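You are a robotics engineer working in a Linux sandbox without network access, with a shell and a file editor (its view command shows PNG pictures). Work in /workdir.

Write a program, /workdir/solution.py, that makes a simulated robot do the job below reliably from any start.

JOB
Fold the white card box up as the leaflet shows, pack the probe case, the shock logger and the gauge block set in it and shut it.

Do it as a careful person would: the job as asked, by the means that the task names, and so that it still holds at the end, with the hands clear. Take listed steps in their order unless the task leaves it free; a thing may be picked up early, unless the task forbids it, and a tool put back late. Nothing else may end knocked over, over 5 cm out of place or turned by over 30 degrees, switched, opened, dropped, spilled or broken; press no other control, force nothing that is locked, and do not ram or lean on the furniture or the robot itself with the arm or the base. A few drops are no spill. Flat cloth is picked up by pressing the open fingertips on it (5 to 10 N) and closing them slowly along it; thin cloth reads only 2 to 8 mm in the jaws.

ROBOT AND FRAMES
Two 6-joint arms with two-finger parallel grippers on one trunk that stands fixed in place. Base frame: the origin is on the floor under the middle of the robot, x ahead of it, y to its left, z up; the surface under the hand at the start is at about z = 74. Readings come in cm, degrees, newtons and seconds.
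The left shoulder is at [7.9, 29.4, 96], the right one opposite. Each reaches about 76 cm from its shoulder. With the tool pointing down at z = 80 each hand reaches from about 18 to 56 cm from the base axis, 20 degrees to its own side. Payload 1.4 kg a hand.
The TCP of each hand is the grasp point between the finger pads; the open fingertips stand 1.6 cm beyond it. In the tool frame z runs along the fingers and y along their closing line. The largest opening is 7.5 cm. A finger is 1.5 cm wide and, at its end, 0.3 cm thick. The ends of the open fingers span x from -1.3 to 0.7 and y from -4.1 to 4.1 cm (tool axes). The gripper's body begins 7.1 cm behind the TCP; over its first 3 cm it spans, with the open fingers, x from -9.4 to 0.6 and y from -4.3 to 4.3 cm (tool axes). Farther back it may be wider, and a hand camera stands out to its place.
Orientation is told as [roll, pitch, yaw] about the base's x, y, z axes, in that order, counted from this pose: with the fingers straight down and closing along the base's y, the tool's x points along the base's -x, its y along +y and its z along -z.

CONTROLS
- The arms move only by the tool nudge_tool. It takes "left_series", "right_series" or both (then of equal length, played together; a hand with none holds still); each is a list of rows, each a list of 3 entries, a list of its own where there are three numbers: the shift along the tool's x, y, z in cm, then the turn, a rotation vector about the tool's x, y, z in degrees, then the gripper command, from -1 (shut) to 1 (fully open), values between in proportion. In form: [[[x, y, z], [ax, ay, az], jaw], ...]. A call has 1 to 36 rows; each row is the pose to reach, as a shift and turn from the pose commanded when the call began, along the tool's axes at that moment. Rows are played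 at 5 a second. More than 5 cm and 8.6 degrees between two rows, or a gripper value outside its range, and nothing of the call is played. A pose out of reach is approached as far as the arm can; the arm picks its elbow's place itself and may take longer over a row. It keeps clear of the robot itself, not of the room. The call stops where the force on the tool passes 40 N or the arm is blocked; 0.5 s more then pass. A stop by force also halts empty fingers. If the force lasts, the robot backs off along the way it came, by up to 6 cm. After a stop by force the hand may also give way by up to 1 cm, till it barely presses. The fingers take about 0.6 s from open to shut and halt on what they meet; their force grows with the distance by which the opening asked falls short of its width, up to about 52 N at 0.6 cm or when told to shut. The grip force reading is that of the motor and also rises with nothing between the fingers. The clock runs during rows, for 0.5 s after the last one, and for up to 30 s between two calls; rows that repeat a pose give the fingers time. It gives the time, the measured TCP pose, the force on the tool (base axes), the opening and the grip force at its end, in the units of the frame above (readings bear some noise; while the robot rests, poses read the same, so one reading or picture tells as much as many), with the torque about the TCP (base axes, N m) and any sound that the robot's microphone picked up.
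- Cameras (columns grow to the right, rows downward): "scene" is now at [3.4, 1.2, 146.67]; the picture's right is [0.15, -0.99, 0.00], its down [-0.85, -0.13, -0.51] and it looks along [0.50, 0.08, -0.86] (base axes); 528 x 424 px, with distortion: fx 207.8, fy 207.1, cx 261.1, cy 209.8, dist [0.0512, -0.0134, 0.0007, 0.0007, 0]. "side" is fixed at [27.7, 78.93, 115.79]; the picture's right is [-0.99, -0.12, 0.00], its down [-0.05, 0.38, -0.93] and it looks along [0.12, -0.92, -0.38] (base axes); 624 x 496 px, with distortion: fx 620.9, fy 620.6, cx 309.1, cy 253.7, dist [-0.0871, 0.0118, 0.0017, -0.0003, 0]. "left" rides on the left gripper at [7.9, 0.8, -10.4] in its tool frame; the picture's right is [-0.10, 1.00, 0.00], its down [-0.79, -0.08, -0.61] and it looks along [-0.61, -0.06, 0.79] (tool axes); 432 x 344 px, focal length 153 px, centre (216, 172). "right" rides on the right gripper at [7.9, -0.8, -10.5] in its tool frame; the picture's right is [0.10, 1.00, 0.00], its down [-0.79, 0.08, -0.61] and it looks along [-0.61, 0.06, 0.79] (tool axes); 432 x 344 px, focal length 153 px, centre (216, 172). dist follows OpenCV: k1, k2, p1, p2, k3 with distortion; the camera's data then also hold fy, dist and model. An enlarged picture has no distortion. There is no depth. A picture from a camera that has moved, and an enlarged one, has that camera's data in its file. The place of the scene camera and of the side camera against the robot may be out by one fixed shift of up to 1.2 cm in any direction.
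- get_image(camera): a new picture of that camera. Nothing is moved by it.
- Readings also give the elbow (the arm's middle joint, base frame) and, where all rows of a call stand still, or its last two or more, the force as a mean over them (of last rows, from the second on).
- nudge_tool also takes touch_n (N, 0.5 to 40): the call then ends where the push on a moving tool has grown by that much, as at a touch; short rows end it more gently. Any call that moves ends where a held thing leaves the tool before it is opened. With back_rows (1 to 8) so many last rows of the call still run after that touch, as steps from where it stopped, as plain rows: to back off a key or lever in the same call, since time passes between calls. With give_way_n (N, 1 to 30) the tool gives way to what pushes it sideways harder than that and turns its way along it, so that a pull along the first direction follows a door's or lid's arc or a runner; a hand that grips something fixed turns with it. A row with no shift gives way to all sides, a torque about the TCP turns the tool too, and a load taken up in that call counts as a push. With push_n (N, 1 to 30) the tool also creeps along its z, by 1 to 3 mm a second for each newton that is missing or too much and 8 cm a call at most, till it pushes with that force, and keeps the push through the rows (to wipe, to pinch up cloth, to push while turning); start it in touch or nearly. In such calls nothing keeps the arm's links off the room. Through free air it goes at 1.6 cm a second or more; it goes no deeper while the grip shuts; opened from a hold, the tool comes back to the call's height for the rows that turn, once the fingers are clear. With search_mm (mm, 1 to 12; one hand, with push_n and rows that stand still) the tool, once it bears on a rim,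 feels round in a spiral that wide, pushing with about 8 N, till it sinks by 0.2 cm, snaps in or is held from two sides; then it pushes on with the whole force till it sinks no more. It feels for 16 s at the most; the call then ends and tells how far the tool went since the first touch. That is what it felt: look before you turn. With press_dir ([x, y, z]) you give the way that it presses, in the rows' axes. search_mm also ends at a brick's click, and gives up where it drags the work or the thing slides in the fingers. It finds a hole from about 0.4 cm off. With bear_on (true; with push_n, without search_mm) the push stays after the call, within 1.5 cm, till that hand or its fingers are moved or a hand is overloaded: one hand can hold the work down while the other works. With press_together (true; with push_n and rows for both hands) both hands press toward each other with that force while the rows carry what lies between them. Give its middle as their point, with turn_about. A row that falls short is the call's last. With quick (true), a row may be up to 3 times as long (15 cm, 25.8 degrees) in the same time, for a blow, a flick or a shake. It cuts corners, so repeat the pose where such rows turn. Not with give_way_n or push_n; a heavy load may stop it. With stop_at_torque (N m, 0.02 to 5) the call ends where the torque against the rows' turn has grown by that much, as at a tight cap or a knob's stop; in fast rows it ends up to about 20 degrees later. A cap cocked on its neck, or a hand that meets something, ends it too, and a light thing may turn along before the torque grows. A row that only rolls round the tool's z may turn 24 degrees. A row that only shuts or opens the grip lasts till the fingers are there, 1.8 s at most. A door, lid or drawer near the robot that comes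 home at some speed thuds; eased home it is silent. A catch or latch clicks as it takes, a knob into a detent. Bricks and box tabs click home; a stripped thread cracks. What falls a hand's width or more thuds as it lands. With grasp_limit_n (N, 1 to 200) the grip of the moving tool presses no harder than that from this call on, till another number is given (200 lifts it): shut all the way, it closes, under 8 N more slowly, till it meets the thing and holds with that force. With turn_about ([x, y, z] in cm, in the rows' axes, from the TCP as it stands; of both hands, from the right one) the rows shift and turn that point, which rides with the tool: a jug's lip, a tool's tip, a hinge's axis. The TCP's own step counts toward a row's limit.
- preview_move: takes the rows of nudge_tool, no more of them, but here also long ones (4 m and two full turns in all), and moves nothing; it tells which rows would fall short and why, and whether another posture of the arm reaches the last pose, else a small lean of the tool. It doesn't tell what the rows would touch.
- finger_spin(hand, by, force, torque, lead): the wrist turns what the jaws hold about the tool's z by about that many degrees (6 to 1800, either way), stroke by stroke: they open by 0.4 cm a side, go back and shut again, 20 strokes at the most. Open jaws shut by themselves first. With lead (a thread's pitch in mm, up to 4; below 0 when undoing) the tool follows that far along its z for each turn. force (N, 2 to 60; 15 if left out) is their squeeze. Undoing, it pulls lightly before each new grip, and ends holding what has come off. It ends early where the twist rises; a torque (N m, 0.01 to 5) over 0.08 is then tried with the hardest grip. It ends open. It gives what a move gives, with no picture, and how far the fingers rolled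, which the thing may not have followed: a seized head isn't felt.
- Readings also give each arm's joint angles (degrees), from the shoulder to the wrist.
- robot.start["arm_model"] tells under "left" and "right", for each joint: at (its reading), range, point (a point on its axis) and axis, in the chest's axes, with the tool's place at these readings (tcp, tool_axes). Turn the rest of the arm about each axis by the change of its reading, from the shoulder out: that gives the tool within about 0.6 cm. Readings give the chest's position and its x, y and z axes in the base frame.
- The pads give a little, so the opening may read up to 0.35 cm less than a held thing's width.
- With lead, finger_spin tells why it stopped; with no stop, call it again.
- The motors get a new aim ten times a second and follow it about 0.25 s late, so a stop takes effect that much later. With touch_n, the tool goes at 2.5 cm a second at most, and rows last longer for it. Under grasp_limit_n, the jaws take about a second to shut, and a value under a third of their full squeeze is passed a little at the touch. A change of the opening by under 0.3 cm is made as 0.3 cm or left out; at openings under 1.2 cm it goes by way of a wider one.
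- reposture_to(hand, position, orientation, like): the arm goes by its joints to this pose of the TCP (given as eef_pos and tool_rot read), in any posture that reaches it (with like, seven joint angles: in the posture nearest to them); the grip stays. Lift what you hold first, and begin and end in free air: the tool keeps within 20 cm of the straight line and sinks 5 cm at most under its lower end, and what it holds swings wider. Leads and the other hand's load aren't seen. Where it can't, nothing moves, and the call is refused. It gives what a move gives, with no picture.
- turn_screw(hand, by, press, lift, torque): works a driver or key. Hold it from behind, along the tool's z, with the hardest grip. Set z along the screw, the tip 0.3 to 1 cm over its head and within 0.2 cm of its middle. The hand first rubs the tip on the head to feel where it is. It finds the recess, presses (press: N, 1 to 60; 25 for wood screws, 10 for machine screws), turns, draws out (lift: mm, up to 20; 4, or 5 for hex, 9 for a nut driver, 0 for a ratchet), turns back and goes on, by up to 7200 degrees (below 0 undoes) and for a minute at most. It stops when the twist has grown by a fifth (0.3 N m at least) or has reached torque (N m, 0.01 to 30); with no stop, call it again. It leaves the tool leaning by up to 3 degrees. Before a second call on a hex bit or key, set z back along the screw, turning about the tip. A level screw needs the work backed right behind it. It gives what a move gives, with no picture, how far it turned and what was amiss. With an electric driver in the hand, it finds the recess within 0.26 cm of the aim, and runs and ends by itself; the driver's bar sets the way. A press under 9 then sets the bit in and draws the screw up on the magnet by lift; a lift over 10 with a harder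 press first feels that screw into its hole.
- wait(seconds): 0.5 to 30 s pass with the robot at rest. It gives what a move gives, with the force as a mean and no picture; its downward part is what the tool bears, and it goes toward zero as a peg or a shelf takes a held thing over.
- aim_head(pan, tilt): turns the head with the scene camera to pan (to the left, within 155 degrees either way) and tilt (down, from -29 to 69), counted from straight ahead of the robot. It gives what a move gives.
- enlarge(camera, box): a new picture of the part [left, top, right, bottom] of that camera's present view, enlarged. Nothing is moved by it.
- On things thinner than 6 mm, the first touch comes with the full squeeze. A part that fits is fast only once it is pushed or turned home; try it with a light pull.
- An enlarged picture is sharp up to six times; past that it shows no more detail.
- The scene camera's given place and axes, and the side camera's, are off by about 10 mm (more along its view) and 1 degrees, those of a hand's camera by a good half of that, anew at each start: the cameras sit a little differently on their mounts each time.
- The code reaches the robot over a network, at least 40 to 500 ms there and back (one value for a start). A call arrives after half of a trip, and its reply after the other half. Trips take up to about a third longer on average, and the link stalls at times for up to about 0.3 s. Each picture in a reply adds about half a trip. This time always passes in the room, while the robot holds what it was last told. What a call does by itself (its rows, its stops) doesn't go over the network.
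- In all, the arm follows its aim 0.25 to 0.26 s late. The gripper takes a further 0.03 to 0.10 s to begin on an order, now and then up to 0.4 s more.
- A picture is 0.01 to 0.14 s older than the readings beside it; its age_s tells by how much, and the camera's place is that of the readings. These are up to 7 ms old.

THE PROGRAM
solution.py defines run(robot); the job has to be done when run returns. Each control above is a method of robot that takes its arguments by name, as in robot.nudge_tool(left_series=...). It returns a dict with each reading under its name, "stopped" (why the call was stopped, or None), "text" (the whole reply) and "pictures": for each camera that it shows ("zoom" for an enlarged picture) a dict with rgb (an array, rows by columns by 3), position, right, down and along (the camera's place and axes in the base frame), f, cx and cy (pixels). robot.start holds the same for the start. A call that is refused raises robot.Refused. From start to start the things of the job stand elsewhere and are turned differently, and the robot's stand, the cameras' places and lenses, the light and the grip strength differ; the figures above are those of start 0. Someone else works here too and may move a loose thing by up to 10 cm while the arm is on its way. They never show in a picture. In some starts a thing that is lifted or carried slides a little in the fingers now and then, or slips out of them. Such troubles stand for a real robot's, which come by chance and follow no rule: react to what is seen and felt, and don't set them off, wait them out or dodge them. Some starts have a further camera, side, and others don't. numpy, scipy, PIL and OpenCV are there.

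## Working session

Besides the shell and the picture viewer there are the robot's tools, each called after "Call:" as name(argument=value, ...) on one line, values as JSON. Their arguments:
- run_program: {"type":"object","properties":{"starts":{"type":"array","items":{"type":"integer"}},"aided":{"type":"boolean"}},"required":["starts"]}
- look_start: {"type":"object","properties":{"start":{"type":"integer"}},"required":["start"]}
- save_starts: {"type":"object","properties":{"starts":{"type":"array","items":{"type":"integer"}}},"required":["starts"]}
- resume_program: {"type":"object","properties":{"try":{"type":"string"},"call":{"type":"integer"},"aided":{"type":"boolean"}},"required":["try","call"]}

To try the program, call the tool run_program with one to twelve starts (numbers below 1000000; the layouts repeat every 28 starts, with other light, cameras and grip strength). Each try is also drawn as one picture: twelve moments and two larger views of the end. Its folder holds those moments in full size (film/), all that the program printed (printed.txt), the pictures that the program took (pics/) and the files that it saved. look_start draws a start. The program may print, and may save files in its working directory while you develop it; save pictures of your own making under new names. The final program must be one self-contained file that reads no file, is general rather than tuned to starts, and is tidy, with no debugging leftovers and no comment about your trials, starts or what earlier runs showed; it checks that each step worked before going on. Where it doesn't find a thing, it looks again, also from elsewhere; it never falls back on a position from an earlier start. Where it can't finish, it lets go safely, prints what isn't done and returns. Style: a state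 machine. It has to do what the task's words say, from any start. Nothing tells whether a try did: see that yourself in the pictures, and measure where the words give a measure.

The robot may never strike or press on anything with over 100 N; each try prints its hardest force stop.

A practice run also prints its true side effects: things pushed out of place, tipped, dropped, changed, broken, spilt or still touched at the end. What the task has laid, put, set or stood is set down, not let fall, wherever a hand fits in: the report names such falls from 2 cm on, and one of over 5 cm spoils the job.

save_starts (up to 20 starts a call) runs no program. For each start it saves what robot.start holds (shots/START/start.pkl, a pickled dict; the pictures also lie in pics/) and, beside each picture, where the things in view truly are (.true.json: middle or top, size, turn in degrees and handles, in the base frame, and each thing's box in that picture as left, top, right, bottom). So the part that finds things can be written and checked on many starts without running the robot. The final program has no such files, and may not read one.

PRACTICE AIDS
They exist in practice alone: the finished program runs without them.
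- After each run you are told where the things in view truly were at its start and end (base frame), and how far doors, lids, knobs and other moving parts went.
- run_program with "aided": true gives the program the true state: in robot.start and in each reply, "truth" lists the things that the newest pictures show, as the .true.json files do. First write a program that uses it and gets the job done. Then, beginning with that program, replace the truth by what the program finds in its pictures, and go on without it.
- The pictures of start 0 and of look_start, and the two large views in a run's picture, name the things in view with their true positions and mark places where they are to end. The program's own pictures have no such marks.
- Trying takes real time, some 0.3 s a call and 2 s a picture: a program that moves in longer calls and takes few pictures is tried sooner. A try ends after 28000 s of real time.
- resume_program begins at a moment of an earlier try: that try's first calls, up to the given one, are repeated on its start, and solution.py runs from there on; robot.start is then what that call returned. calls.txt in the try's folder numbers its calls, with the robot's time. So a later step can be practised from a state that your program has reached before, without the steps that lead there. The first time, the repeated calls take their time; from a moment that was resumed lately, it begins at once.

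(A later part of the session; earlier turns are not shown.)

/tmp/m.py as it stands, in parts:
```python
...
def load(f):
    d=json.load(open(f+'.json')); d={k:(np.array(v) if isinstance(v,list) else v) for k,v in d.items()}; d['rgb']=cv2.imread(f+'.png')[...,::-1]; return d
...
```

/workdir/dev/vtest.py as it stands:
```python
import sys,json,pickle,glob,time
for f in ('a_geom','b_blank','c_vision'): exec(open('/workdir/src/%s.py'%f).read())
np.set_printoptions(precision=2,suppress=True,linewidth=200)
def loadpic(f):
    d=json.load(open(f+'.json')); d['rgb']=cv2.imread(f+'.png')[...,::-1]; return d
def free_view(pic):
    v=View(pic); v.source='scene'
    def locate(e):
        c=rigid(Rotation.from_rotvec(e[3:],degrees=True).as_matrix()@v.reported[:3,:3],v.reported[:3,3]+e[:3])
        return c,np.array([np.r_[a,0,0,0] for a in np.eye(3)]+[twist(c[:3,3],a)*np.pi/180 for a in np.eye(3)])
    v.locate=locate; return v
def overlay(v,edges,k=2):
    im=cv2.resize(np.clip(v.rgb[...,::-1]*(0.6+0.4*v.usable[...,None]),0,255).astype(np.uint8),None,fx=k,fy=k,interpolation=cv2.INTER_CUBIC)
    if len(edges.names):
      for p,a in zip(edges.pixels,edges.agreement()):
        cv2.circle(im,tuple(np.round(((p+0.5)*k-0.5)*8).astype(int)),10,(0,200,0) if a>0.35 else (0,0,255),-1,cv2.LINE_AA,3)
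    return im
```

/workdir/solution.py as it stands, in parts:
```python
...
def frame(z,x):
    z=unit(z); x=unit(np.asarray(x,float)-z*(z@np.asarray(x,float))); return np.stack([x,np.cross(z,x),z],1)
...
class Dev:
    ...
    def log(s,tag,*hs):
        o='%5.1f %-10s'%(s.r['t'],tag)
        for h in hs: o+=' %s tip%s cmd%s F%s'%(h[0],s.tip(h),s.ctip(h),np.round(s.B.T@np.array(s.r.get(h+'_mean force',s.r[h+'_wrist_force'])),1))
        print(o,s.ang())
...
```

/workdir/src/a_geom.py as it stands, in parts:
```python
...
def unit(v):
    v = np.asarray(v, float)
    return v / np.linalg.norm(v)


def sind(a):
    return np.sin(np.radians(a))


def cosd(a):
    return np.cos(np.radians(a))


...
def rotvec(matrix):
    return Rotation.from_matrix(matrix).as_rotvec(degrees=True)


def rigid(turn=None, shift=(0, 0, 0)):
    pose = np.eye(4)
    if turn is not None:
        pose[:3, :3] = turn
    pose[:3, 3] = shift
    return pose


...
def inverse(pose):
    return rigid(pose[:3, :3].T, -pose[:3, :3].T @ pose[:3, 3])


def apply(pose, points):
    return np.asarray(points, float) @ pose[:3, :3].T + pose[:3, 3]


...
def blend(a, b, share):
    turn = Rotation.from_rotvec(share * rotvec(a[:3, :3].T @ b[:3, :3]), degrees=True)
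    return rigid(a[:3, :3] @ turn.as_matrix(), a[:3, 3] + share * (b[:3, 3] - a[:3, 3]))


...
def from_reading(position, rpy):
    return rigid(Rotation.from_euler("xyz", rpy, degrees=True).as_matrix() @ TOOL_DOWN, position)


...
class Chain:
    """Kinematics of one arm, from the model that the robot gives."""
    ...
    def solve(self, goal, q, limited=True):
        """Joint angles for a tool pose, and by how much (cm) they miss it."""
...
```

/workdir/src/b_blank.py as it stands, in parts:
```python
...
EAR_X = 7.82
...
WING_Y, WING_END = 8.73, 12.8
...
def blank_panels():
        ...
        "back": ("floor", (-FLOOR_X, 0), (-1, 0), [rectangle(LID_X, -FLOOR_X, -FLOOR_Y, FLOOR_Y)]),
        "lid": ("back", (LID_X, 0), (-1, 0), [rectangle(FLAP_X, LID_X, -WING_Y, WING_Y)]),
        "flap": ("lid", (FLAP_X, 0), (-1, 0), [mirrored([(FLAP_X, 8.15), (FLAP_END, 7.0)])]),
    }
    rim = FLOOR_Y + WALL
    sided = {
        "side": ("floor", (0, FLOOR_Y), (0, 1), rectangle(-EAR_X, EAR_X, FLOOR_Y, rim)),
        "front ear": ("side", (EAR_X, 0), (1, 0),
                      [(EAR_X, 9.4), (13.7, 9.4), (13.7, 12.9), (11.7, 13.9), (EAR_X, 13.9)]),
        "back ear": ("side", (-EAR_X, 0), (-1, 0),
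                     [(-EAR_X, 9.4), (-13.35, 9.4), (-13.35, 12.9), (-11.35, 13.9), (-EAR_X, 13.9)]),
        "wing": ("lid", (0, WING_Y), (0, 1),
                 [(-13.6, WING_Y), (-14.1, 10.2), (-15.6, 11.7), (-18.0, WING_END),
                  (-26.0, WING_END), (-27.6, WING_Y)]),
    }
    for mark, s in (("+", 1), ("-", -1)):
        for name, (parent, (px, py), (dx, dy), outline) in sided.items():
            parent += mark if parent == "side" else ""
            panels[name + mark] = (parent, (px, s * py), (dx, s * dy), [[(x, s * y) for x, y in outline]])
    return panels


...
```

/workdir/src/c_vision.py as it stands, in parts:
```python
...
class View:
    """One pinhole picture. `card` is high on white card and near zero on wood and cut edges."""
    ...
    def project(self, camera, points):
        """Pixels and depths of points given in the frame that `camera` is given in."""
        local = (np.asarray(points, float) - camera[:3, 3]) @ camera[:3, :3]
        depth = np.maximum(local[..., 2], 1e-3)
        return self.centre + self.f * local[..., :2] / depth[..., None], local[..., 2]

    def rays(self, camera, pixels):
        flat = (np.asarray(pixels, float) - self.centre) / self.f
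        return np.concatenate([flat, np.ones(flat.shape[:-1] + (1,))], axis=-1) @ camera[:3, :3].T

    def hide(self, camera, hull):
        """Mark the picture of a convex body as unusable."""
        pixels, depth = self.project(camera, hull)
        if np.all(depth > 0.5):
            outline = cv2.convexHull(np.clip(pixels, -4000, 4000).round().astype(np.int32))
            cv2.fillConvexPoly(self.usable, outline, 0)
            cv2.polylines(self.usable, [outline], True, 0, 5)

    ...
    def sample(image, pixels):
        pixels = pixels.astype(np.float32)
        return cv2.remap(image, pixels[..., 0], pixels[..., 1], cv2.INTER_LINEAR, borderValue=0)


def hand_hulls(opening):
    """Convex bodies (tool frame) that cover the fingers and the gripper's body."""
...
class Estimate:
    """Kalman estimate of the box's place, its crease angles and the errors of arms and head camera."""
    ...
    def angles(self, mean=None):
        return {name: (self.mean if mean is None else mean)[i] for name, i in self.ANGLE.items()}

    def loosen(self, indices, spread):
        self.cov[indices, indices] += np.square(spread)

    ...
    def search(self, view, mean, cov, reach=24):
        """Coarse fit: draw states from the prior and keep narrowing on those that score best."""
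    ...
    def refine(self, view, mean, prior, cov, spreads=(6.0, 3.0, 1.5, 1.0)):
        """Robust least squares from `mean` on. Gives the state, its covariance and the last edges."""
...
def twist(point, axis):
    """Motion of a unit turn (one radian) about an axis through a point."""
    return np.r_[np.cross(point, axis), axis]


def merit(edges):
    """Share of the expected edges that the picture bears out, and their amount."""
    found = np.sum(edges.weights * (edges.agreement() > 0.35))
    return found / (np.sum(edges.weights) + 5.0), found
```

View /tmp/a.png

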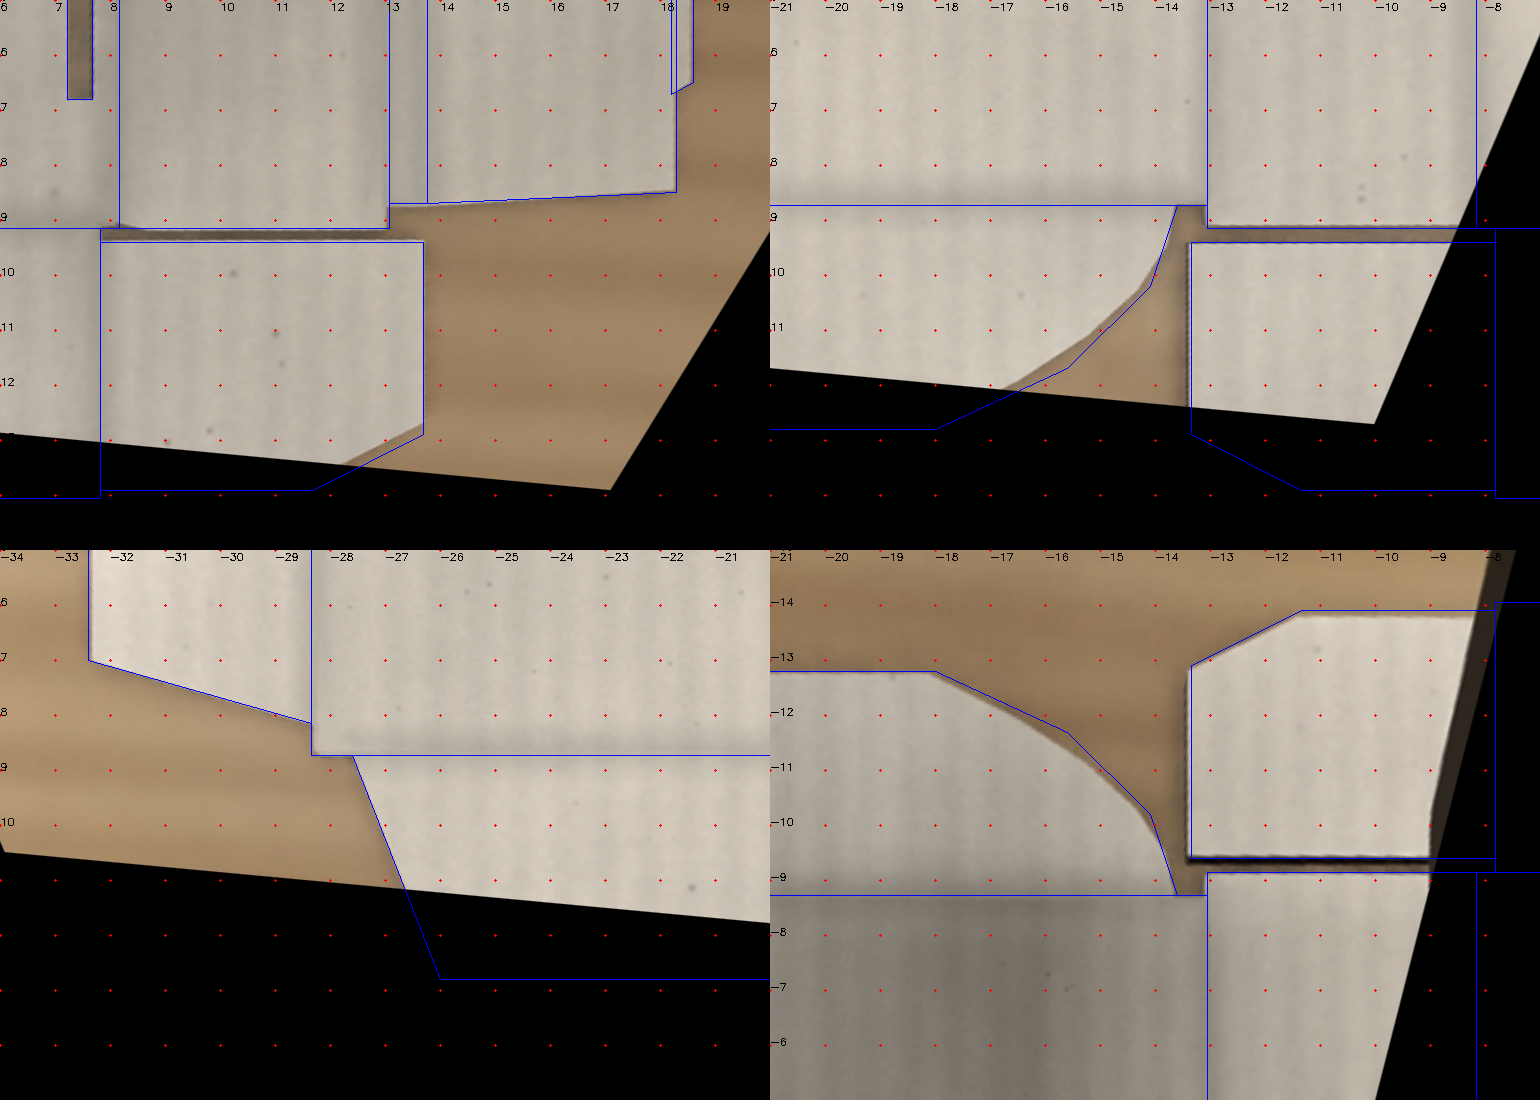

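```bash
cd /workdir; python3 - <<'E'
s=open('src/b_blank.py').read()
s=s.replace("[(EAR_X, 9.4), (13.7, 9.4), (13.7, 12.9), (11.7, 13.9), (EAR_X, 13.9)]","[(EAR_X, 9.38), (13.7, 9.38), (13.7, 12.72), (11.6, 13.82), (EAR_X, 13.82)]")
s=s.replace("[(-EAR_X, 9.4), (-13.35, 9.4), (-13.35, 12.9), (-11.35, 13.9), (-EAR_X, 13.9)]","[(-EAR_X, 9.38), (-13.38, 9.38), (-13.38, 12.78), (-11.35, 13.82), (-EAR_X, 13.82)]")
s=s.replace("""[(-13.6, WING_Y), (-14.1, 10.2), (-15.6, 11.7), (-18.0, WING_END),
                  (-26.0, WING_END), (-27.6, WING_Y)]""","""[(-13.6, WING_Y), (-13.82, 9.54), (-14.35, 10.36), (-15.25, 11.17), (-16.45, 11.99),
                  (-18.0, WING_END), (-26.0, WING_END), (-27.6, WING_Y)]""")
open('src/b_blank.py','w').write(s)
E
cat >> src/c_vision.py <<'E'

def finger_apex(opening, s):
    """The corner of a fingertip (tool frame) that stands out in the hand's own camera."""
    return vec(0.5, s * (opening / 2 + 0.12), 1.6)


def find_apex(view, mount, opening, s):
    """Pixel of the end of one dark finger against a lighter ground, or None."""
    apex = finger_apex(opening, s)
    (guess, behind), depth = view.project(mount, [apex, apex + vec(-0.5, s * 0.12, -1.0)])
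    forward = unit(guess - behind)
    scale = view.f / depth[0]
    a, b = np.meshgrid(np.arange(-1.3, 1.3, 0.02), np.arange(-1.6, 1.4, 0.02))
    pixels = guess + scale * (b[..., None] * forward + a[..., None] * vec(forward[1], -forward[0]))
    patch = view.sample(view.light, pixels)
    dark, ground = np.percentile(patch[:25], 10), np.percentile(patch[-50:], 30)
    if ground < 1.6 * dark + 10:
        return None
    _, labels = cv2.connectedComponents((patch < (dark + ground) / 2 + 3).astype(np.uint8))
    sizes = np.bincount(labels[:10].ravel(), minlength=2)
    rows, columns = np.nonzero(labels == 1 + sizes[1:].argmax())
    if len(rows) < 300 or rows.max() > len(patch) - 5:
        return None
    end = rows >= rows.max() - 6
    return pixels[rows.max(), int(round(columns[end].mean()))]


def mount_shift(sightings):
    """Shift of a hand camera in the tool frame that brings the fingertips to where they are seen."""
    rows, sides = [], []
    for view, mount, apex, pixel in sightings:
        ray = unit(view.rays(mount, pixel))
        rows.append(np.eye(3) - np.outer(ray, ray))
        sides.append(rows[-1] @ (apex - mount[:3, 3]))
    rows, sides = np.vstack(rows + [0.05 * np.eye(3)]), np.concatenate(sides + [np.zeros(3)])
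    shift = np.linalg.lstsq(rows, sides, rcond=None)[0]
    return shift, np.abs(rows @ shift - sides)[:-3].max()

E
cat > /tmp/t.py <<'E'
exec(open('/workdir/dev/vtest.py').read())
st=pickle.load(open('/workdir/shots/0/start.pkl','rb'))
mount=inverse(from_reading(st['right_eef_pos'],st['right_tool_rot']))@View(st['pictures']['right']).reported
print(mount)
S=[]
for n,w in (('019',7.5),('022',5),('026',2.5)):
    v=View(loadpic('/workdir/runs/025_start0/pics/%s_zoom'%n)); s1=[]
    for s in (1,-1):
        p=find_apex(v,mount,w,s); print(n,p,v.project(mount,finger_apex(w,s))[0])
        if p is not None: s1.append((v,mount,finger_apex(w,s),p))
    if s1: print(mount_shift(s1)); S+=s1
print(mount_shift(S))
A=[]
for k in range(28):
  st=pickle.load(open('/workdir/shots/%d/start.pkl'%k,'rb'))
  for h in ('left','right'):
    v=View(st['pictures'][h]); mount=inverse(from_reading(st[h+'_eef_pos'],st[h+'_tool_rot']))@v.reported
    s1=[(v,mount,finger_apex(7.5,s),find_apex(v,mount,7.5,s)) for s in (1,-1)]
    if all(x[3] is not None for x in s1):
        sh,e=mount_shift(s1); A.append(sh)
        if k<7: print(k,h,mount[:3,3],sh,round(e,3))
A=np.array(A); print(len(A),A.mean(0),np.median(A,0),A.std(0))
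E
python3 /tmp/t.py
```

```text
[[  0.1   -0.79  -0.61   7.86]
 [  1.     0.08   0.06  -0.74]
 [ -0.    -0.61   0.79 -10.45]
 [  0.     0.     0.     1.  ]]
019 [342.57 167.31] [341.75 179.53]
019 [ 84.89 144.68] [ 84.76 158.2 ]
(array([-0.33,  0.02, -0.2 ]), np.float64(0.010605753084975966))
022 [301.96 163.39] [301.4  176.18]
022 [127.15 147.66] [127.45 161.74]
(array([-0.35,  0.03, -0.18]), np.float64(0.012100528443468817))
026 [261.06 160.05] [260.62 172.8 ]
026 [169.39 151.42] [169.67 165.25]
(array([-0.37,  0.03, -0.14]), np.float64(0.011454351091557124))
(array([-0.34,  0.03, -0.19]), np.float64(0.018121269795734196))
0 left [  7.8    0.9  -10.39] [ 0.9  -0.16 -1.04] 0.021
0 right [  7.86  -0.74 -10.45] [-0.35  0.03 -0.1 ] 0.016
1 left [  7.94   0.66 -10.43] [-0.06  0.31  0.92] 0.044
1 right [  8.02  -0.86 -10.47] [0.18 0.76 0.91] 0.019
2 left [  7.87   0.71 -10.43] [ 0.22 -0.06  0.59] 0.011
2 right [  7.89  -0.82 -10.47] [-0.52  0.1   0.47] 0.018
3 left [  7.83   0.88 -10.38] [-0.92 -0.01  0.84] 0.02
3 right [  7.82  -0.72 -10.46] [-0.55 -0.57  0.94] 0.049
4 left [  7.9    0.91 -10.42] [-0.15  0.18  0.44] 0.036
4 right [  7.87  -0.68 -10.47] [-0.4  -0.8   0.24] 0.008
5 left [  7.86   0.64 -10.41] [-0.25 -0.31  0.3 ] 0.004
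5 right [  7.92  -0.9  -10.48] [ 0.32  0.2  -0.23] 0.01
6 right [  7.8   -0.73 -10.48] [ 0.95  0.41 -0.1 ] 0.026
52 [-0.07  0.06  0.11] [-0.13  0.06  0.15] [0.55 0.4  0.71]
```

```bash
cd /workdir; cat > /tmp/t.py <<'E'
exec(open('/workdir/dev/vtest.py').read())
st=pickle.load(open('/workdir/shots/0/start.pkl','rb'))
for h in ('right','left'):
  C=Chain(st['arm_model'][h],rigid(None,(0,0,96)))
  D=[];T=[]
  for f in sorted(glob.glob('/workdir/runs/*/raw.pkl')):
    for r,c in pickle.load(open(f,'rb')):
        if r['stopped'] or 'out of reach' in r['text']: continue
        q=np.array(r[h+'_joint angles'])[C.JOINTS]
        q,_=C.solve(from_reading(r[h+'_eef_pos'],r[h+'_tool_rot']),q,False)
        qc,e=C.solve(rigid(c[h][1],c[h][0]),q)
        if e>0.1 or np.abs(qc-q).max()<0.02: continue
        P,pts,ax=C.forward(q); F=np.array(r[h+'_wrist_force']); M=np.array(r[h+'_ft_torque'])
        tau=np.cross(ax,(P[:3,3]-pts)/100)@F+ax@M
        D.append(qc-q); T.append(-tau)
  D=np.array(D);T=np.array(T); print(h,len(D))
  for j in range(6):
    A=np.c_[T[:,j],np.ones(len(T))]; k=np.linalg.lstsq(A,D[:,j],rcond=None)[0]
    print(j+1,'deg/Nm %.2f off %.2f res %.2f  kp %.1f Nm/rad'%(k[0],k[1],np.std(A@k-D[:,j]),57.3/k[0]),'range',D[:,j].min().round(1),D[:,j].max().round(1))
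E
python3 /tmp/t.py
```

```text
right 118
1 deg/Nm 0.66 off -0.08 res 0.16  kp 87.4 Nm/rad range -1.5 0.3
2 deg/Nm 0.73 off 0.57 res 0.52  kp 78.6 Nm/rad range -0.7 4.4
3 deg/Nm 0.40 off 0.17 res 0.44  kp 142.1 Nm/rad range -1.0 1.8
4 deg/Nm 2.54 off -0.72 res 1.79  kp 22.5 Nm/rad range -11.9 1.0
5 deg/Nm 3.79 off -0.07 res 0.54  kp 15.1 Nm/rad range -4.4 2.4
6 deg/Nm 2.67 off -0.25 res 0.30  kp 21.4 Nm/rad range -1.8 0.3
left 57
1 deg/Nm 0.40 off 0.10 res 0.16  kp 142.3 Nm/rad range -0.0 0.6
2 deg/Nm 0.79 off 0.24 res 0.38  kp 72.4 Nm/rad range -0.1 4.2
3 deg/Nm 0.44 off 0.21 res 0.27  kp 131.4 Nm/rad range -0.3 1.3
4 deg/Nm 0.96 off -0.20 res 0.80  kp 59.8 Nm/rad range -4.7 0.0
5 deg/Nm 4.15 off 0.07 res 0.40  kp 13.8 Nm/rad range -0.0 2.7
6 deg/Nm 0.88 off -0.01 res 0.09  kp 64.8 Nm/rad range -0.3 0.1
```

```bash
cd /workdir; cat > src/d_rig.py <<'E'

# ---------------------------------------------------------------- the robot

HANDS = ("left", "right")
TABLE = 74.0
OPEN = 7.5
TIP = vec(0, 0, 1.6)


class Trouble(Exception):
    """A step did not work."""


class Arm:
    """What is known of one arm: its kinematics, its last command and its camera's mount."""

    def __init__(self, name, start):
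        self.name = name
        chest = rigid(np.array(start["chest axes"]).T, start["chest position"])
        self.chain = Chain(start["arm_model"][name], chest)
        self.mount_shift = np.zeros(3)
        self.lead = np.zeros(6)
        self.note(start)
        self.command, self.asked = self.pose, self.opening
        self.seen_at = self.q

    def note(self, reply):
        self.pose = from_reading(reply[self.name + "_eef_pos"], reply[self.name + "_tool_rot"])
        rough = np.array(reply[self.name + "_joint angles"])[Chain.JOINTS]
        self.q = self.chain.solve(self.pose, rough, limited=False)[0]
        self.opening = reply[self.name + "_gripper_width"]
        self.grip = reply[self.name + "_finger_force"]
        self.force = np.array(reply.get(self.name + "_mean force", reply[self.name + "_wrist_force"]))


class Rig:
    """Moves the hands in the box's frame and keeps the estimate up to date from their cameras."""

    def __init__(self, robot):
        self.robot = robot
        self.arms = {hand: Arm(hand, robot.start) for hand in HANDS}
        self.estimate = Estimate(TABLE)

    def note(self, reply):
        if "left_eef_pos" in reply:
            for arm in self.arms.values():
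                arm.note(reply)
        return reply

    def box(self):
        return self.estimate.box()

    def angle(self, name):
        return self.estimate.angles()[name]

    def error(self, hand):
        return self.estimate.mean[Estimate.ERROR[hand]]

    def tool(self, hand):
        """True pose of a tool in the base frame."""
        arm = self.arms[hand]
        return arm.chain.forward(arm.q + self.error(hand))[0]

    def local(self, hand):
        return inverse(self.box()) @ self.tool(hand)

    # -- seeing

    def hand_view(self, hand, picture):
        arm, view = self.arms[hand], View(picture)
        view.source = hand
        view.mount = rigid(None, arm.mount_shift) @ inverse(arm.pose) @ view.reported
        for hull in hand_hulls(arm.opening):
            view.hide(view.mount, hull)
        q = arm.q

        def locate(error):
            tool, points, axes = arm.chain.forward(q + error)
            return tool @ view.mount, np.radians([twist(p, a) for p, a in zip(points, axes)])

        view.locate = locate
        return view

    def picture(self, hand):
        return self.hand_view(hand, self.note(self.robot.get_image(camera=hand))["pictures"][hand])

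    def calibrate(self, hand):
        """Find where a hand's camera sits from the fingertips in its own picture."""
        arm, sightings = self.arms[hand], []
        view = self.hand_view(hand, self.robot.enlarge(camera=hand, box=[136, 96, 296, 224])["pictures"]["zoom"])
        for s in (1, -1):
            pixel = find_apex(view, view.mount, arm.opening, s)
            if pixel is None:
                return False
            sightings.append((view, view.mount, finger_apex(arm.opening, s), pixel))
        shift, misfit = mount_shift(sightings)
        arm.mount_shift = arm.mount_shift + shift
        return misfit < 0.08

    def look(self, hand):
        arm, estimate = self.arms[hand], self.estimate
        view = self.picture(hand)
        estimate.loosen(Estimate.ERROR[hand], Estimate.JOINT_ERROR * 0.6)
        mean = estimate.search(view, estimate.mean, estimate.cov)
        estimate.mean, estimate.cov, edges = estimate.refine(view, mean, estimate.mean, estimate.cov)
        return view, edges

    # -- moving

    def play(self, rows, **options):
        """Play rows of (commanded pose, opening) for one or both hands. True if all were reached."""
        count = max(len(series) for series in rows.values())
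        rows = {hand: series + series[-1:] * (count - len(series)) for hand, series in rows.items()}
        for first in range(0, count, 36):
            arguments = {}
            for hand, series in rows.items():
                back = inverse(self.arms[hand].command)
                arguments[hand + "_series"] = [
                    [(back @ pose)[:3, 3].tolist(), rotvec((back @ pose)[:3, :3]).tolist(),
                     float(np.clip(2 * opening / OPEN - 1, -1, 1))] for pose, opening in series[first:first + 36]]
            reply = self.note(self.robot.nudge_tool(**arguments, **options))
            reached = not reply["stopped"] and "out of reach" not in reply["text"]
            for hand, series in rows.items():
                arm = self.arms[hand]
                pose, arm.asked = series[first:first + 36][-1]
                arm.command = pose if reached else arm.pose
            if not reached:
                return False
        return True

    def rows(self, hand, waypoints, step):
        """Short rows along straight lines through (commanded pose, opening) waypoints."""
        arm, series = self.arms[hand], []
        last, width = arm.command, arm.asked
        for pose, opening in waypoints:
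            opening = width if opening is None else opening
            distance, angle = gap(last, pose)
            count = int(max(1, np.ceil(distance / step), np.ceil(angle / min(8.0, 4 * step))))
            series += [(blend(last, pose, k / count), width + (opening - width) * k / count)
                       for k in range(1, count + 1)]
            last, width = pose, opening
        return series


def aim(tip, z, x, point=TIP):
    """Tool pose with `point` at `tip`, the fingers along z and the camera toward x."""
    z = unit(z)
    x = unit(np.asarray(x, float) - z * (z @ x))
    turn = np.array([x, np.cross(z, x), z]).T
    return rigid(turn, np.asarray(tip, float) - turn @ point)

E
cat > /tmp/e.py <<'E'
import pickle
np.set_printoptions(precision=2,suppress=True,linewidth=200)
def run(robot):
    g=Rig(robot); T={t['name']:t for t in robot.start['truth']}
    T.update({t['name']:t for t in robot.get_image(camera='right')['truth']})
    b=T['white card box']; E=g.estimate
    E.mean[:3]=b['centre'][0],b['centre'][1],b['yaw']-90; E.cov[:3,:3]=np.diag([1e-4,1e-4,.05])
    print(g.calibrate('right'),g.arms['right'].mount_shift)
    a=g.arms['right']; L=g.arms['left']; log=[]
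    g.play({'left':g.rows('left',[(aim([28,38,92],[0,0,-1],[-1,0,0]),None)],4)})
    def rec(tag):
        v,e=g.look('right'); r=robot.wait(seconds=0.5) if tag!='air' else None
        qc=a.chain.solve(a.command,a.q)[0]
        log.append(dict(tag=tag,q=a.q,qc=qc,dq=g.error('right').copy(),F=a.force,m=merit(e),loc=g.local('right'),M=r and r['right_ft_torque']))
        print(tag,'q',np.round(a.q),'lead',qc-a.q,'err',g.error('right'),'%.2f'%merit(e)[0],'F',a.force, apply(g.local('right'),TIP))
    rg=np.random.default_rng(1)
    for k in range(16):
        p=rg.uniform([-24,-7,3],[10,7,7]); yaw=rg.uniform(0,180); tl=rg.uniform(-.4,.4,2)
        P=g.box()@aim(p,[tl[0],tl[1]*.5-0.1,-1],[cosd(yaw),sind(yaw),0])
        q,e=a.chain.solve(P,a.q)
        if e>0.1 or P[0,3]<29: continue
        g.play({'right':g.rows('right',[(P,None)],3)}); rec('air')
        P=rigid(None,rg.uniform(-.7,.7,3))@P
        g.play({'right':g.rows('right',[(P,None)],1)}); rec('air')
    for z in (3,1,0,-1,-2,-3,-1,0,1,3):
        g.play({'right':g.rows('right',[(g.box()@aim([-14,0,z],[0,0,-1],[0,1,0]),0)],2 if z==3 else 0.5)}); rec('z%d'%z)
    pickle.dump((log,robot.start['arm_model']),open('log.pkl','wb'))
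E
cat src/[a-d]_*.py /tmp/e.py > solution.py
```

```text
(no output)
```

Call:
run_program(starts=[1,2], aided=true)

```text
start 1: the program ran to its end; ended at 100 s after 97 calls; force stops 0; side effects: none; picture: runs/026_start1/film.png
truly, at the start (base frame, cm): white card box middle [37.6, -16.6, 74.1], turned -175.0 degrees; probe case middle [47.9, 18.3, 75.4], turned 76.0 degrees; white card box inside top [37.6, -16.8, 74.3], turned -175.0 degrees; shock logger middle [55.5, 16.9, 75.4], turned 83.0 degrees; gauge block set middle [40.4, 19.8, 75.3], turned 81.0 degrees; white card box right side middle [26.0, -17.6, 74.1], turned to 0.0 degrees (shut 90.0, open 0.0); white card box right front ear middle [25.1, -6.9, 74.1], turned to -0.0 degrees (shut 90.0, open 0.0); white card box front wall middle [36.7, -6.0, 74.1], turned to -0.0 degrees (shut 90.0, open 0.0); white card box wall top middle [36.4, -3.3, 74.1], turned to -0.0 degrees (shut 90.0, open 0.0); white card box inner wall middle [36.2, -0.5, 74.1], turned to 0.0 degrees (shut 90.0, open 0.0); white card box right back ear middle [26.9, -28.1, 74.1], turned to 0.0 degrees (shut 90.0, open 0.0); white card box back wall middle [38.4, -27.2, 74.1], turned to -0.0 degrees (shut 90.0, open 0.0); white card box left side middle [49.1, -15.7, 74.1], turned to 0.0 degrees (shut 90.0, open 0.0); white card box left front ear middle [48.2, -4.9, 74.1], turned to -0.0 degrees (shut 90.0, open 0.0); white card box left back ear middle [50.0, -26.2, 74.1], turned to 0.0 degrees (shut 90.0, open 0.0); white card box right lid wing middle [28.8, -38.5, 74.1], turned to 0.0 degrees (shut 90.0, open 0.0)
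truly, at the end (base frame, cm): white card box middle [37.6, -16.6, 74.2], turned -175.0 degrees; probe case middle [47.9, 18.3, 75.4], turned 76.0 degrees; white card box inside top [37.6, -16.8, 74.3], turned -175.0 degrees; shock logger middle [55.5, 16.9, 75.4], turned 83.0 degrees; gauge block set middle [40.4, 19.8, 75.3], turned 81.0 degrees; white card box back wall middle [38.4, -27.2, 74.2], turned to -0.1 degrees (shut 90.0, open 0.0); white card box lid middle [39.3, -37.3, 74.1], turned to 0.1 degrees (shut 90.0, open 0.0); white card box right back ear middle [26.9, -28.1, 74.2], turned to 0.0 degrees (shut 90.0, open 0.0); white card box left back ear middle [50.0, -26.2, 74.2], turned to 0.0 degrees (shut 90.0, open 0.0); white card box right lid wing middle [28.8, -38.5, 74.2], turned to 0.1 degrees (shut 90.0, open 0.0); white card box left lid wing middle [49.9, -36.7, 74.2], turned to 0.1 degrees (shut 90.0, open 0.0); white card box lid flap middle [40.1, -46.9, 74.1], turned to -0.0 degrees (shut 90.0, open 0.0); white card box right side middle [26.0, -17.6, 74.2], turned to -0.0 degrees (shut 90.0, open 0.0); white card box left side middle [49.1, -15.7, 74.2], turned to 0.0 degrees (shut 90.0, open 0.0); white card box front wall middle [36.7, -6.0, 74.2], turned to 0.0 degrees (shut 90.0, open 0.0); white card box right front ear middle [25.1, -6.9, 74.2], turned to 0.0 degrees (shut 90.0, open 0.0)
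truly, parts that move: white card box right side turns from 90 (shut) to 0 (open) degrees: 0 at the start, 0 to 0 on the way, -0 at the end; white card box right front ear turns from 90 (shut) to 0 (open) degrees: -0 at the start, -0 to -0 on the way, 0 at the end; white card box front wall turns from 90 (shut) to 0 (open) degrees: -0 at the start, -0 to -0 on the way, 0 at the end; white card box wall top turns from 90 (shut) to 0 (open) degrees: -0 at the start, -0 to -0 on the way, -0 at the end; white card box inner wall turns from 90 (shut) to 0 (open) degrees: 0 at the start, 0 to 0 on the way, 0 at the end; white card box right back ear turns from 90 (shut) to 0 (open) degrees: 0 at the start, 0 to 0 on the way, 0 at the end; white card box back wall turns from 90 (shut) to 0 (open) degrees: -0 at the start, -0.1 to -0 on the way, -0.1 at the end; white card box left side turns from 90 (shut) to 0 (open) degrees: 0 at the start, 0 to 0 on the way, 0 at the end
  28. 113.  39.  75. -19.] lead [-0.13  0.3  -0.01  0.16 -0.07 -0.39] err [ 0.09  1.12 -1.73  1.7  -1.02 -3.4 ] 0.98 F [ 0.7 -0.2 -1. ] [-9.56  2.14  4.83]
air q [-8. 37. 98. 39. 97. 19.] lead [ 0.04  0.34 -0.59  0.58  0.34  0.3 ] err [ 0.18  1.14 -1.68  2.   -1.64 -3.58] 0.96 F [-2.5  0.2  0.8] [-19.78  -4.02   4.05]
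air q [-8. 37. 96. 41. 97. 20.] lead [ 0.15  0.35 -0.51  0.4   0.38  0.31] err [-0.03  1.09 -1.67  2.   -1.65 -3.57] 0.96 F [-0.9 -0.1 -0.7] [-19.64  -4.63   4.53]
air q [ 32.  21. 118.  29.  97.  -9.] lead [-0.08 -0.45  0.71 -0.6   0.06 -0.3 ] err [-0.49  1.25 -1.19  1.35 -0.98 -4.16] 0.97 F [-1.4 -1.2 -0.1] [1.65 1.24 6.41]
air q [ 31.  21. 119.  27.  97.  -9.] lead [-0.25 -0.18  0.67 -0.73 -0.04 -0.38] err [-0.59  1.21 -1.23  1.35 -1.19 -4.46] 0.96 F [1.1 1.  0. ] [1.32 1.28 6.06]
z3 q [ -0.  34. 107.  39.  90.  -5.] lead [ 0.02  0.75 -0.73  0.39 -0.16  0.13] err [-0.09  0.88 -1.42  1.48 -1.4  -3.65] 0.96 F [-3.2  0.   1.1] [-13.95  -0.01   3.19]
z1 q [ -0.  37. 107.  36.  90.  -5.] lead [ 0.15  0.5  -0.23  0.14 -0.16  0.07] err [-0.04  0.86 -1.38  1.54 -1.36 -3.63] 0.94 F [-1.3  0.6  0.9] [-14.02  -0.12   1.2 ]
z0 q [ -0.  38. 107.  34.  90.  -5.] lead [-0.1   0.59 -0.07 -0.   -0.15  0.02] err [-0.09  0.79 -1.36  1.58 -1.39 -3.65] 0.95 F [-0.1  0.   1. ] [-13.9   -0.21   0.33]
z-1 q [ -0.  38. 108.  34.  90.  -5.] lead [-0.04  2.01  0.07 -1.47 -0.15  0.08] err [-0.13  0.7  -1.36  1.67 -1.38 -3.63] 0.93 F [-1.7 -0.4  7. ] [-13.96  -0.22   0.29]
z-2 q [ -0.  38. 107.  34.  90.  -5.] lead [ 0.06  3.27  0.52 -3.37 -0.16  0.08] err [-0.02  0.59 -1.37  1.77 -1.37 -3.6 ] 0.95 F [-2.   0.5 12.1] [-13.96  -0.23   0.3 ]
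z-3 q [ -0.  39. 107.  34.  90.  -5.] lead [-0.03  4.49  0.86 -5.23 -0.19 -0.01] err [-0.04  0.47 -1.32  1.81 -1.36 -3.63] 0.93 F [-2.5  0.3 18.2] [-13.93  -0.17   0.23]
z-1 q [ -0.  38. 107.  34.  90.  -5.] lead [ 0.14  1.71  0.58 -2.07 -0.18  0.06] err [-0.02  0.7  -1.31  1.59 -1.37 -3.6 ] 0.93 F [-0.7  0.4  7. ] [-14.01  -0.2    0.28]
z0 q [ -0.  38. 107.  34.  90.  -5.] lead [ 0.05  0.27  0.4  -0.45 -0.08  0.07] err [-0.05  0.81 -1.31  1.51 -1.39 -3.6 ] 0.95 F [0.6 0.1 2.1] [-13.94  -0.21   0.28]
z1 q [ -0.  37. 107.  35.  90.  -5.] lead [ 0.02 -0.2  -0.12  0.43 -0.09  0.03] err [-0.11  0.89 -1.32  1.39 -1.39 -3.6 ] 0.96 F [ 0.6  0.2 -0.5] [-13.94  -0.09   0.79]
z3 q [ -0.  35. 107.  39.  90.  -5.] lead [ 0.1  -0.26 -0.53  0.6  -0.12  0.01] err [-0.04  0.94 -1.39  1.45 -1.37 -3.58] 0.95 F [ 0.5  0.2 -0.2] [-13.94   0.14   2.65]

start 2: the program ran to its end; ended at 99 s after 93 calls; force stops 0; side effects: none; picture: runs/026_start2/film.png
truly, at the start (base frame, cm): white card box middle [42.7, -17.7, 74.1], turned 163.0 degrees; probe case middle [36.5, 15.1, 75.4], turned 69.0 degrees; white card box inside top [42.6, -17.9, 74.3], turned 163.0 degrees; shock logger middle [43.8, 12.6, 75.4], turned 76.0 degrees; gauge block set middle [29.2, 17.5, 75.3], turned 74.0 degrees; goods tray middle [36.5, 15.1, 74.5], turned 72.0 degrees; white card box right side middle [31.6, -14.3, 74.1], turned to 0.0 degrees (shut 90.0, open 0.0); white card box right back ear middle [28.4, -24.4, 74.1], turned to 0.0 degrees (shut 90.0, open 0.0); white card box back wall middle [39.5, -27.9, 74.1], turned to -0.0 degrees (shut 90.0, open 0.0); white card box right front ear middle [34.8, -4.0, 74.1], turned to -0.0 degrees (shut 90.0, open 0.0);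 white card box front wall middle [45.8, -7.6, 74.1], turned to -0.0 degrees (shut 90.0, open 0.0); white card box right lid wing middle [26.3, -34.7, 74.1], turned to 0.0 degrees (shut 90.0, open 0.0); white card box lid middle [36.5, -37.5, 74.1], turned to 0.0 degrees (shut 90.0, open 0.0); white card box wall top middle [46.7, -4.9, 74.1], turned to -0.0 degrees (shut 90.0, open 0.0); white card box left side middle [53.8, -21.2, 74.1], turned to 0.0 degrees (shut 90.0, open 0.0); white card box left back ear middle [50.6, -31.3, 74.1], turned to 0.0 degrees (shut 90.0, open 0.0)
truly, at the end (base frame, cm): white card box middle [42.7, -17.7, 74.2], turned 163.0 degrees; probe case middle [36.5, 15.1, 75.4], turned 69.0 degrees; white card box inside top [42.6, -17.9, 74.3], turned 163.0 degrees; shock logger middle [43.8, 12.6, 75.4], turned 76.0 degrees; gauge block set middle [29.2, 17.5, 75.3], turned 74.0 degrees; white card box back wall middle [39.5, -27.9, 74.2], turned to -0.1 degrees (shut 90.0, open 0.0); white card box lid middle [36.5, -37.5, 74.1], turned to 0.1 degrees (shut 90.0, open 0.0); white card box left back ear middle [50.6, -31.3, 74.2], turned to 0.0 degrees (shut 90.0, open 0.0); white card box right back ear middle [28.4, -24.4, 74.2], turned to -0.0 degrees (shut 90.0, open 0.0); white card box left lid wing middle [46.5, -41.0, 74.2], turned to 0.1 degrees (shut 90.0, open 0.0); white card box right lid wing middle [26.3, -34.7, 74.2], turned to 0.1 degrees (shut 90.0, open 0.0); white card box lid flap middle [33.6, -46.7, 74.1], turned to -0.0 degrees (shut 90.0, open 0.0); white card box left side middle [53.8, -21.2, 74.2], turned to 0.0 degrees (shut 90.0, open 0.0); white card box right side middle [31.6, -14.3, 74.2], turned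 to -0.0 degrees (shut 90.0, open 0.0); white card box front wall middle [45.8, -7.6, 74.2], turned to 0.0 degrees (shut 90.0, open 0.0); white card box left front ear middle [56.9, -10.9, 74.2], turned to 0.0 degrees (shut 90.0, open 0.0)
truly, parts that move: white card box right side turns from 90 (shut) to 0 (open) degrees: 0 at the start, 0 to 0 on the way, -0 at the end; white card box right back ear turns from 90 (shut) to 0 (open) degrees: 0 at the start, 0 to 0 on the way, -0 at the end; white card box back wall turns from 90 (shut) to 0 (open) degrees: -0 at the start, -0.1 to -0 on the way, -0.1 at the end; white card box right front ear turns from 90 (shut) to 0 (open) degrees: -0 at the start, -0 to -0 on the way, 0 at the end; white card box front wall turns from 90 (shut) to 0 (open) degrees: -0 at the start, -0 to -0 on the way, 0 at the end; white card box right lid wing turns from 90 (shut) to 0 (open) degrees: 0 at the start, 0 to 0.1 on the way, 0.1 at the end; white card box lid turns from 90 (shut) to 0 (open) degrees: 0 at the start, 0 to 0.1 on the way, 0.1 at the end; white card box wall top turns from 90 (shut) to 0 (open) degrees: -0 at the start, -0 to -0 on the way, -0 at the end
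9. 41. 89. 40. 87. 42.] lead [ 0.08  0.18 -0.47  0.24 -0.28  0.02] err [-0.38  1.66 -2.47  2.92 -0.24 -0.49] 0.96 F [ 0.3 -1.2 -0.5] [-0.28 -5.03  4.54]
air q [  3.  22. 121.  32. 106.  91.] lead [-0.09 -0.14 -0.15  0.18  0.06  0.12] err [-0.14  1.72 -2.46  2.87 -0.98 -0.08] 0.96 F [ 3.8 -0.5 -1.2] [-11.34  -0.49   4.2 ]
air q [  3.  22. 122.  32. 106.  90.] lead [-0.03 -0.25 -0.01 -0.    0.05 -0.05] err [-0.04  1.76 -2.43  2.81 -0.96 -0.04] 0.97 F [ 1.1  0.6 -0.7] [-11.65  -0.32   4.27]
air q [29. 49. 72. 58. 84.  0.] lead [ 0.    0.14 -0.17  0.16 -0.03 -0.16] err [-0.41  1.79 -2.46  2.67  0.72  0.  ] 0.96 F [-5.  -3.3  0.3] [8.49 3.63 5.97]
air q [29. 50. 71. 58. 84. -0.] lead [-0.04  0.41 -0.18 -0.2  -0.13 -0.2 ] err [-0.54  1.77 -2.63  2.97  0.53 -0.07] 0.96 F [-0.7 -0.7  0.8] [8.46 3.44 5.69]
z3 q [ -4.  34. 107.  39.  90.  13.] lead [ 0.11 -0.27  0.23 -0.23  0.16  0.53] err [ 0.12  1.67 -2.66  2.93 -0.6  -0.09] 0.97 F [1.4 0.7 0.6] [-13.81   0.06   3.02]
z1 q [ -4.  37. 108.  36.  90.  13.] lead [ 0.    0.17  0.27 -0.49  0.22  0.31] err [ 0.05  1.57 -2.69  3.1  -0.58 -0.04] 0.96 F [-0.4  0.2  0.5] [-13.74   0.02   1.32]
z0 q [ -4.  38. 108.  34.  90.  13.] lead [ 0.02  0.17  0.32 -0.45  0.19  0.33] err [ 0.02  1.48 -2.65  3.09 -0.57 -0.05] 0.89 F [-0.3  0.7  2.3] [-13.76  -0.06   0.34]
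z-1 q [ -4.  38. 108.  34.  90.  13.] lead [-0.12  1.5   0.64 -2.1   0.19  0.29] err [ 0.05  1.32 -2.62  3.26 -0.58 -0.01] 0.93 F [-2.  -1.1  7.5] [-13.67  -0.03   0.34]
z-2 q [ -4.  38. 108.  34.  90.  13.] lead [-0.01  2.87  0.9  -3.82  0.22  0.3 ] err [ 0.06  1.25 -2.65  3.29 -0.56  0.04] 0.90 F [-1.9 -0.4 12.4] [-13.71  -0.06   0.3 ]
z-3 q [ -4.  39. 108.  34.  90.  13.] lead [ 0.    4.27  1.16 -5.58  0.24  0.31] err [ 0.08  1.12 -2.66  3.46 -0.58  0.03] 0.89 F [-2.7  0.7 19. ] [-13.69  -0.06   0.33]
z-1 q [ -4.  38. 108.  34.  90.  13.] lead [ 0.06  1.36  0.93 -2.43  0.24  0.27] err [ 0.09  1.34 -2.6   3.19 -0.57  0.02] 0.88 F [-0.1  0.3  6.3] [-13.72  -0.06   0.34]
z0 q [ -4.  38. 108.  34.  90.  13.] lead [ 0.14  0.03  0.61 -0.78  0.24  0.35] err [ 0.14  1.48 -2.56  2.97 -0.56  0.02] 0.90 F [ 1.8 -0.1  2.4] [-13.75  -0.05   0.33]
z1 q [ -4.  37. 108.  35.  90.  13.] lead [-0.05 -0.49  0.29 -0.17  0.19  0.16] err [ 0.04  1.55 -2.54  2.83 -0.57  0.01] 0.95 F [ 1.1 -0.1 -0.8] [-13.73   0.08   0.89]
z3 q [ -4.  34. 107.  39.  90.  13.] lead [ 0.06 -0.36  0.06 -0.16  0.21  0.27] err [-0.01  1.61 -2.58  2.81 -0.56 -0.01] 0.97 F [ 0.3 -0.2 -1.4] [-13.85   0.15   2.92]
```

```bash
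cd /workdir
cat > /tmp/t.py <<'E'
exec(open('/workdir/dev/vtest.py').read())
for s in (1,2):
    log,am=pickle.load(open('/workdir/runs/026_start%d/log.pkl'%s,'rb'))
    C=Chain(am['right'],rigid(None,(0,0,96)))
    A=[l for l in log if l['tag']=='air']
    print('air lead mean',np.mean([l['qc']-l['q'] for l in A],0),'sd',np.std([l['qc']-l['q'] for l in A],0),'err sd',np.std([l['dq'] for l in A],0))
    print('tip miss',np.array([np.linalg.norm(C.forward(l['qc'])[0][:3,3]-C.forward(l['q'])[0][:3,3]) for l in A]))
    for l in log:
        if l['tag'][0]!='z': continue
        P,pts,ax=C.forward(l['q']); tau=-(np.cross(ax,(P[:3,3]-pts)/100)@l['F']+ax@np.array(l['M']))
        print(l['tag'],tau,l['qc']-l['q'])
E
python3 /tmp/t.py
```

```text
air lead mean [-0.07  0.04 -0.05  0.02 -0.01 -0.12] sd [0.14 0.32 0.32 0.28 0.16 0.21] err sd [0.36 0.19 0.35 0.41 0.36 0.41]
tip miss [0.15 0.11 0.08 0.08 0.25 0.18 0.2  0.29 0.17 0.28 0.12 0.2  0.18 0.18 0.13 0.13 0.21 0.2  0.22 0.18 0.21 0.2  0.1  0.26 0.2  0.35 0.04 0.2  0.08 0.08 0.14 0.24]
z3 [ 0.01 -0.21 -1.08 -0.82 -0.04 -0.  ] [ 0.02  0.75 -0.73  0.39 -0.16  0.13]
z1 [-0.17  0.02 -0.4  -0.36  0.05 -0.05] [ 0.15  0.5  -0.23  0.14 -0.16  0.07]
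z0 [-0.02  0.31  0.13 -0.05 -0.02  0.02] [-0.1   0.59 -0.07 -0.   -0.15  0.02]
z-1 [ 0.14  1.86  0.37 -0.66 -0.11  0.01] [-0.04  2.01  0.07 -1.47 -0.15  0.08]
z-2 [-0.17  3.35  0.95 -0.98  0.03 -0.01] [ 0.06  3.27  0.52 -3.37 -0.16  0.08]
z-3 [-0.11  5.12  1.6  -1.39 -0.    0.01] [-0.03  4.49  0.86 -5.23 -0.19 -0.01]
z-1 [-0.1   1.98  0.69 -0.51  0.01 -0.05] [ 0.14  1.71  0.58 -2.07 -0.18  0.06]
z0 [-0.06  0.74  0.52  0.02  0.02  0.02] [ 0.05  0.27  0.4  -0.45 -0.08  0.07]
z1 [-0.07 -0.02  0.19  0.19  0.03 -0.01] [ 0.02 -0.2  -0.12  0.43 -0.09  0.03]
z3 [-0.09  0.01  0.15  0.11  0.02  0.01] [ 0.1  -0.26 -0.53  0.6  -0.12  0.01]
air lead mean [-0.13  0.01 -0.11  0.04 -0.07 -0.17] sd [0.16 0.31 0.23 0.19 0.18 0.23] err sd [0.41 0.25 0.52 0.55 0.48 0.44]
tip miss [0.06 0.2  0.23 0.14 0.19 0.12 0.1  0.17 0.11 0.21 0.25 0.15 0.3  0.28 0.07 0.19 0.31 0.42 0.29 0.4  0.13 0.18 0.12 0.25 0.08 0.21 0.17 0.16 0.03 0.25]
z3 [-0.27  0.41  0.61  0.29  0.15 -0.02] [ 0.11 -0.27  0.23 -0.23  0.16  0.53]
z1 [-0.07  0.05 -0.11 -0.14  0.05  0.01] [ 0.    0.17  0.27 -0.49  0.22  0.31]
z0 [-0.24  0.63  0.19 -0.18  0.16 -0.02] [ 0.02  0.17  0.32 -0.45  0.19  0.33]
z-1 [ 0.45  1.97  0.35 -0.72 -0.14  0.  ] [-0.12  1.5   0.64 -2.1   0.19  0.29]
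z-2 [ 0.15  3.49  1.07 -0.91  0.06  0.04] [-0.01  2.87  0.9  -3.82  0.22  0.3 ]
z-3 [-0.2   5.31  1.61 -1.45  0.25  0.  ] [ 0.    4.27  1.16 -5.58  0.24  0.31]
z-1 [-0.13  1.97  0.92 -0.24  0.08  0.02] [ 0.06  1.36  0.93 -2.43  0.24  0.27]
z0 [ 0.03  1.14  1.12  0.37  0.   -0.04] [ 0.14  0.03  0.61 -0.78  0.24  0.35]
z1 [ 0.05  0.01  0.37  0.34 -0.   -0.04] [-0.05 -0.49  0.29 -0.17  0.19  0.16]
z3 [ 0.07 -0.36 -0.08  0.15 -0.05 -0.01] [ 0.06 -0.36  0.06 -0.16  0.21  0.27]
```

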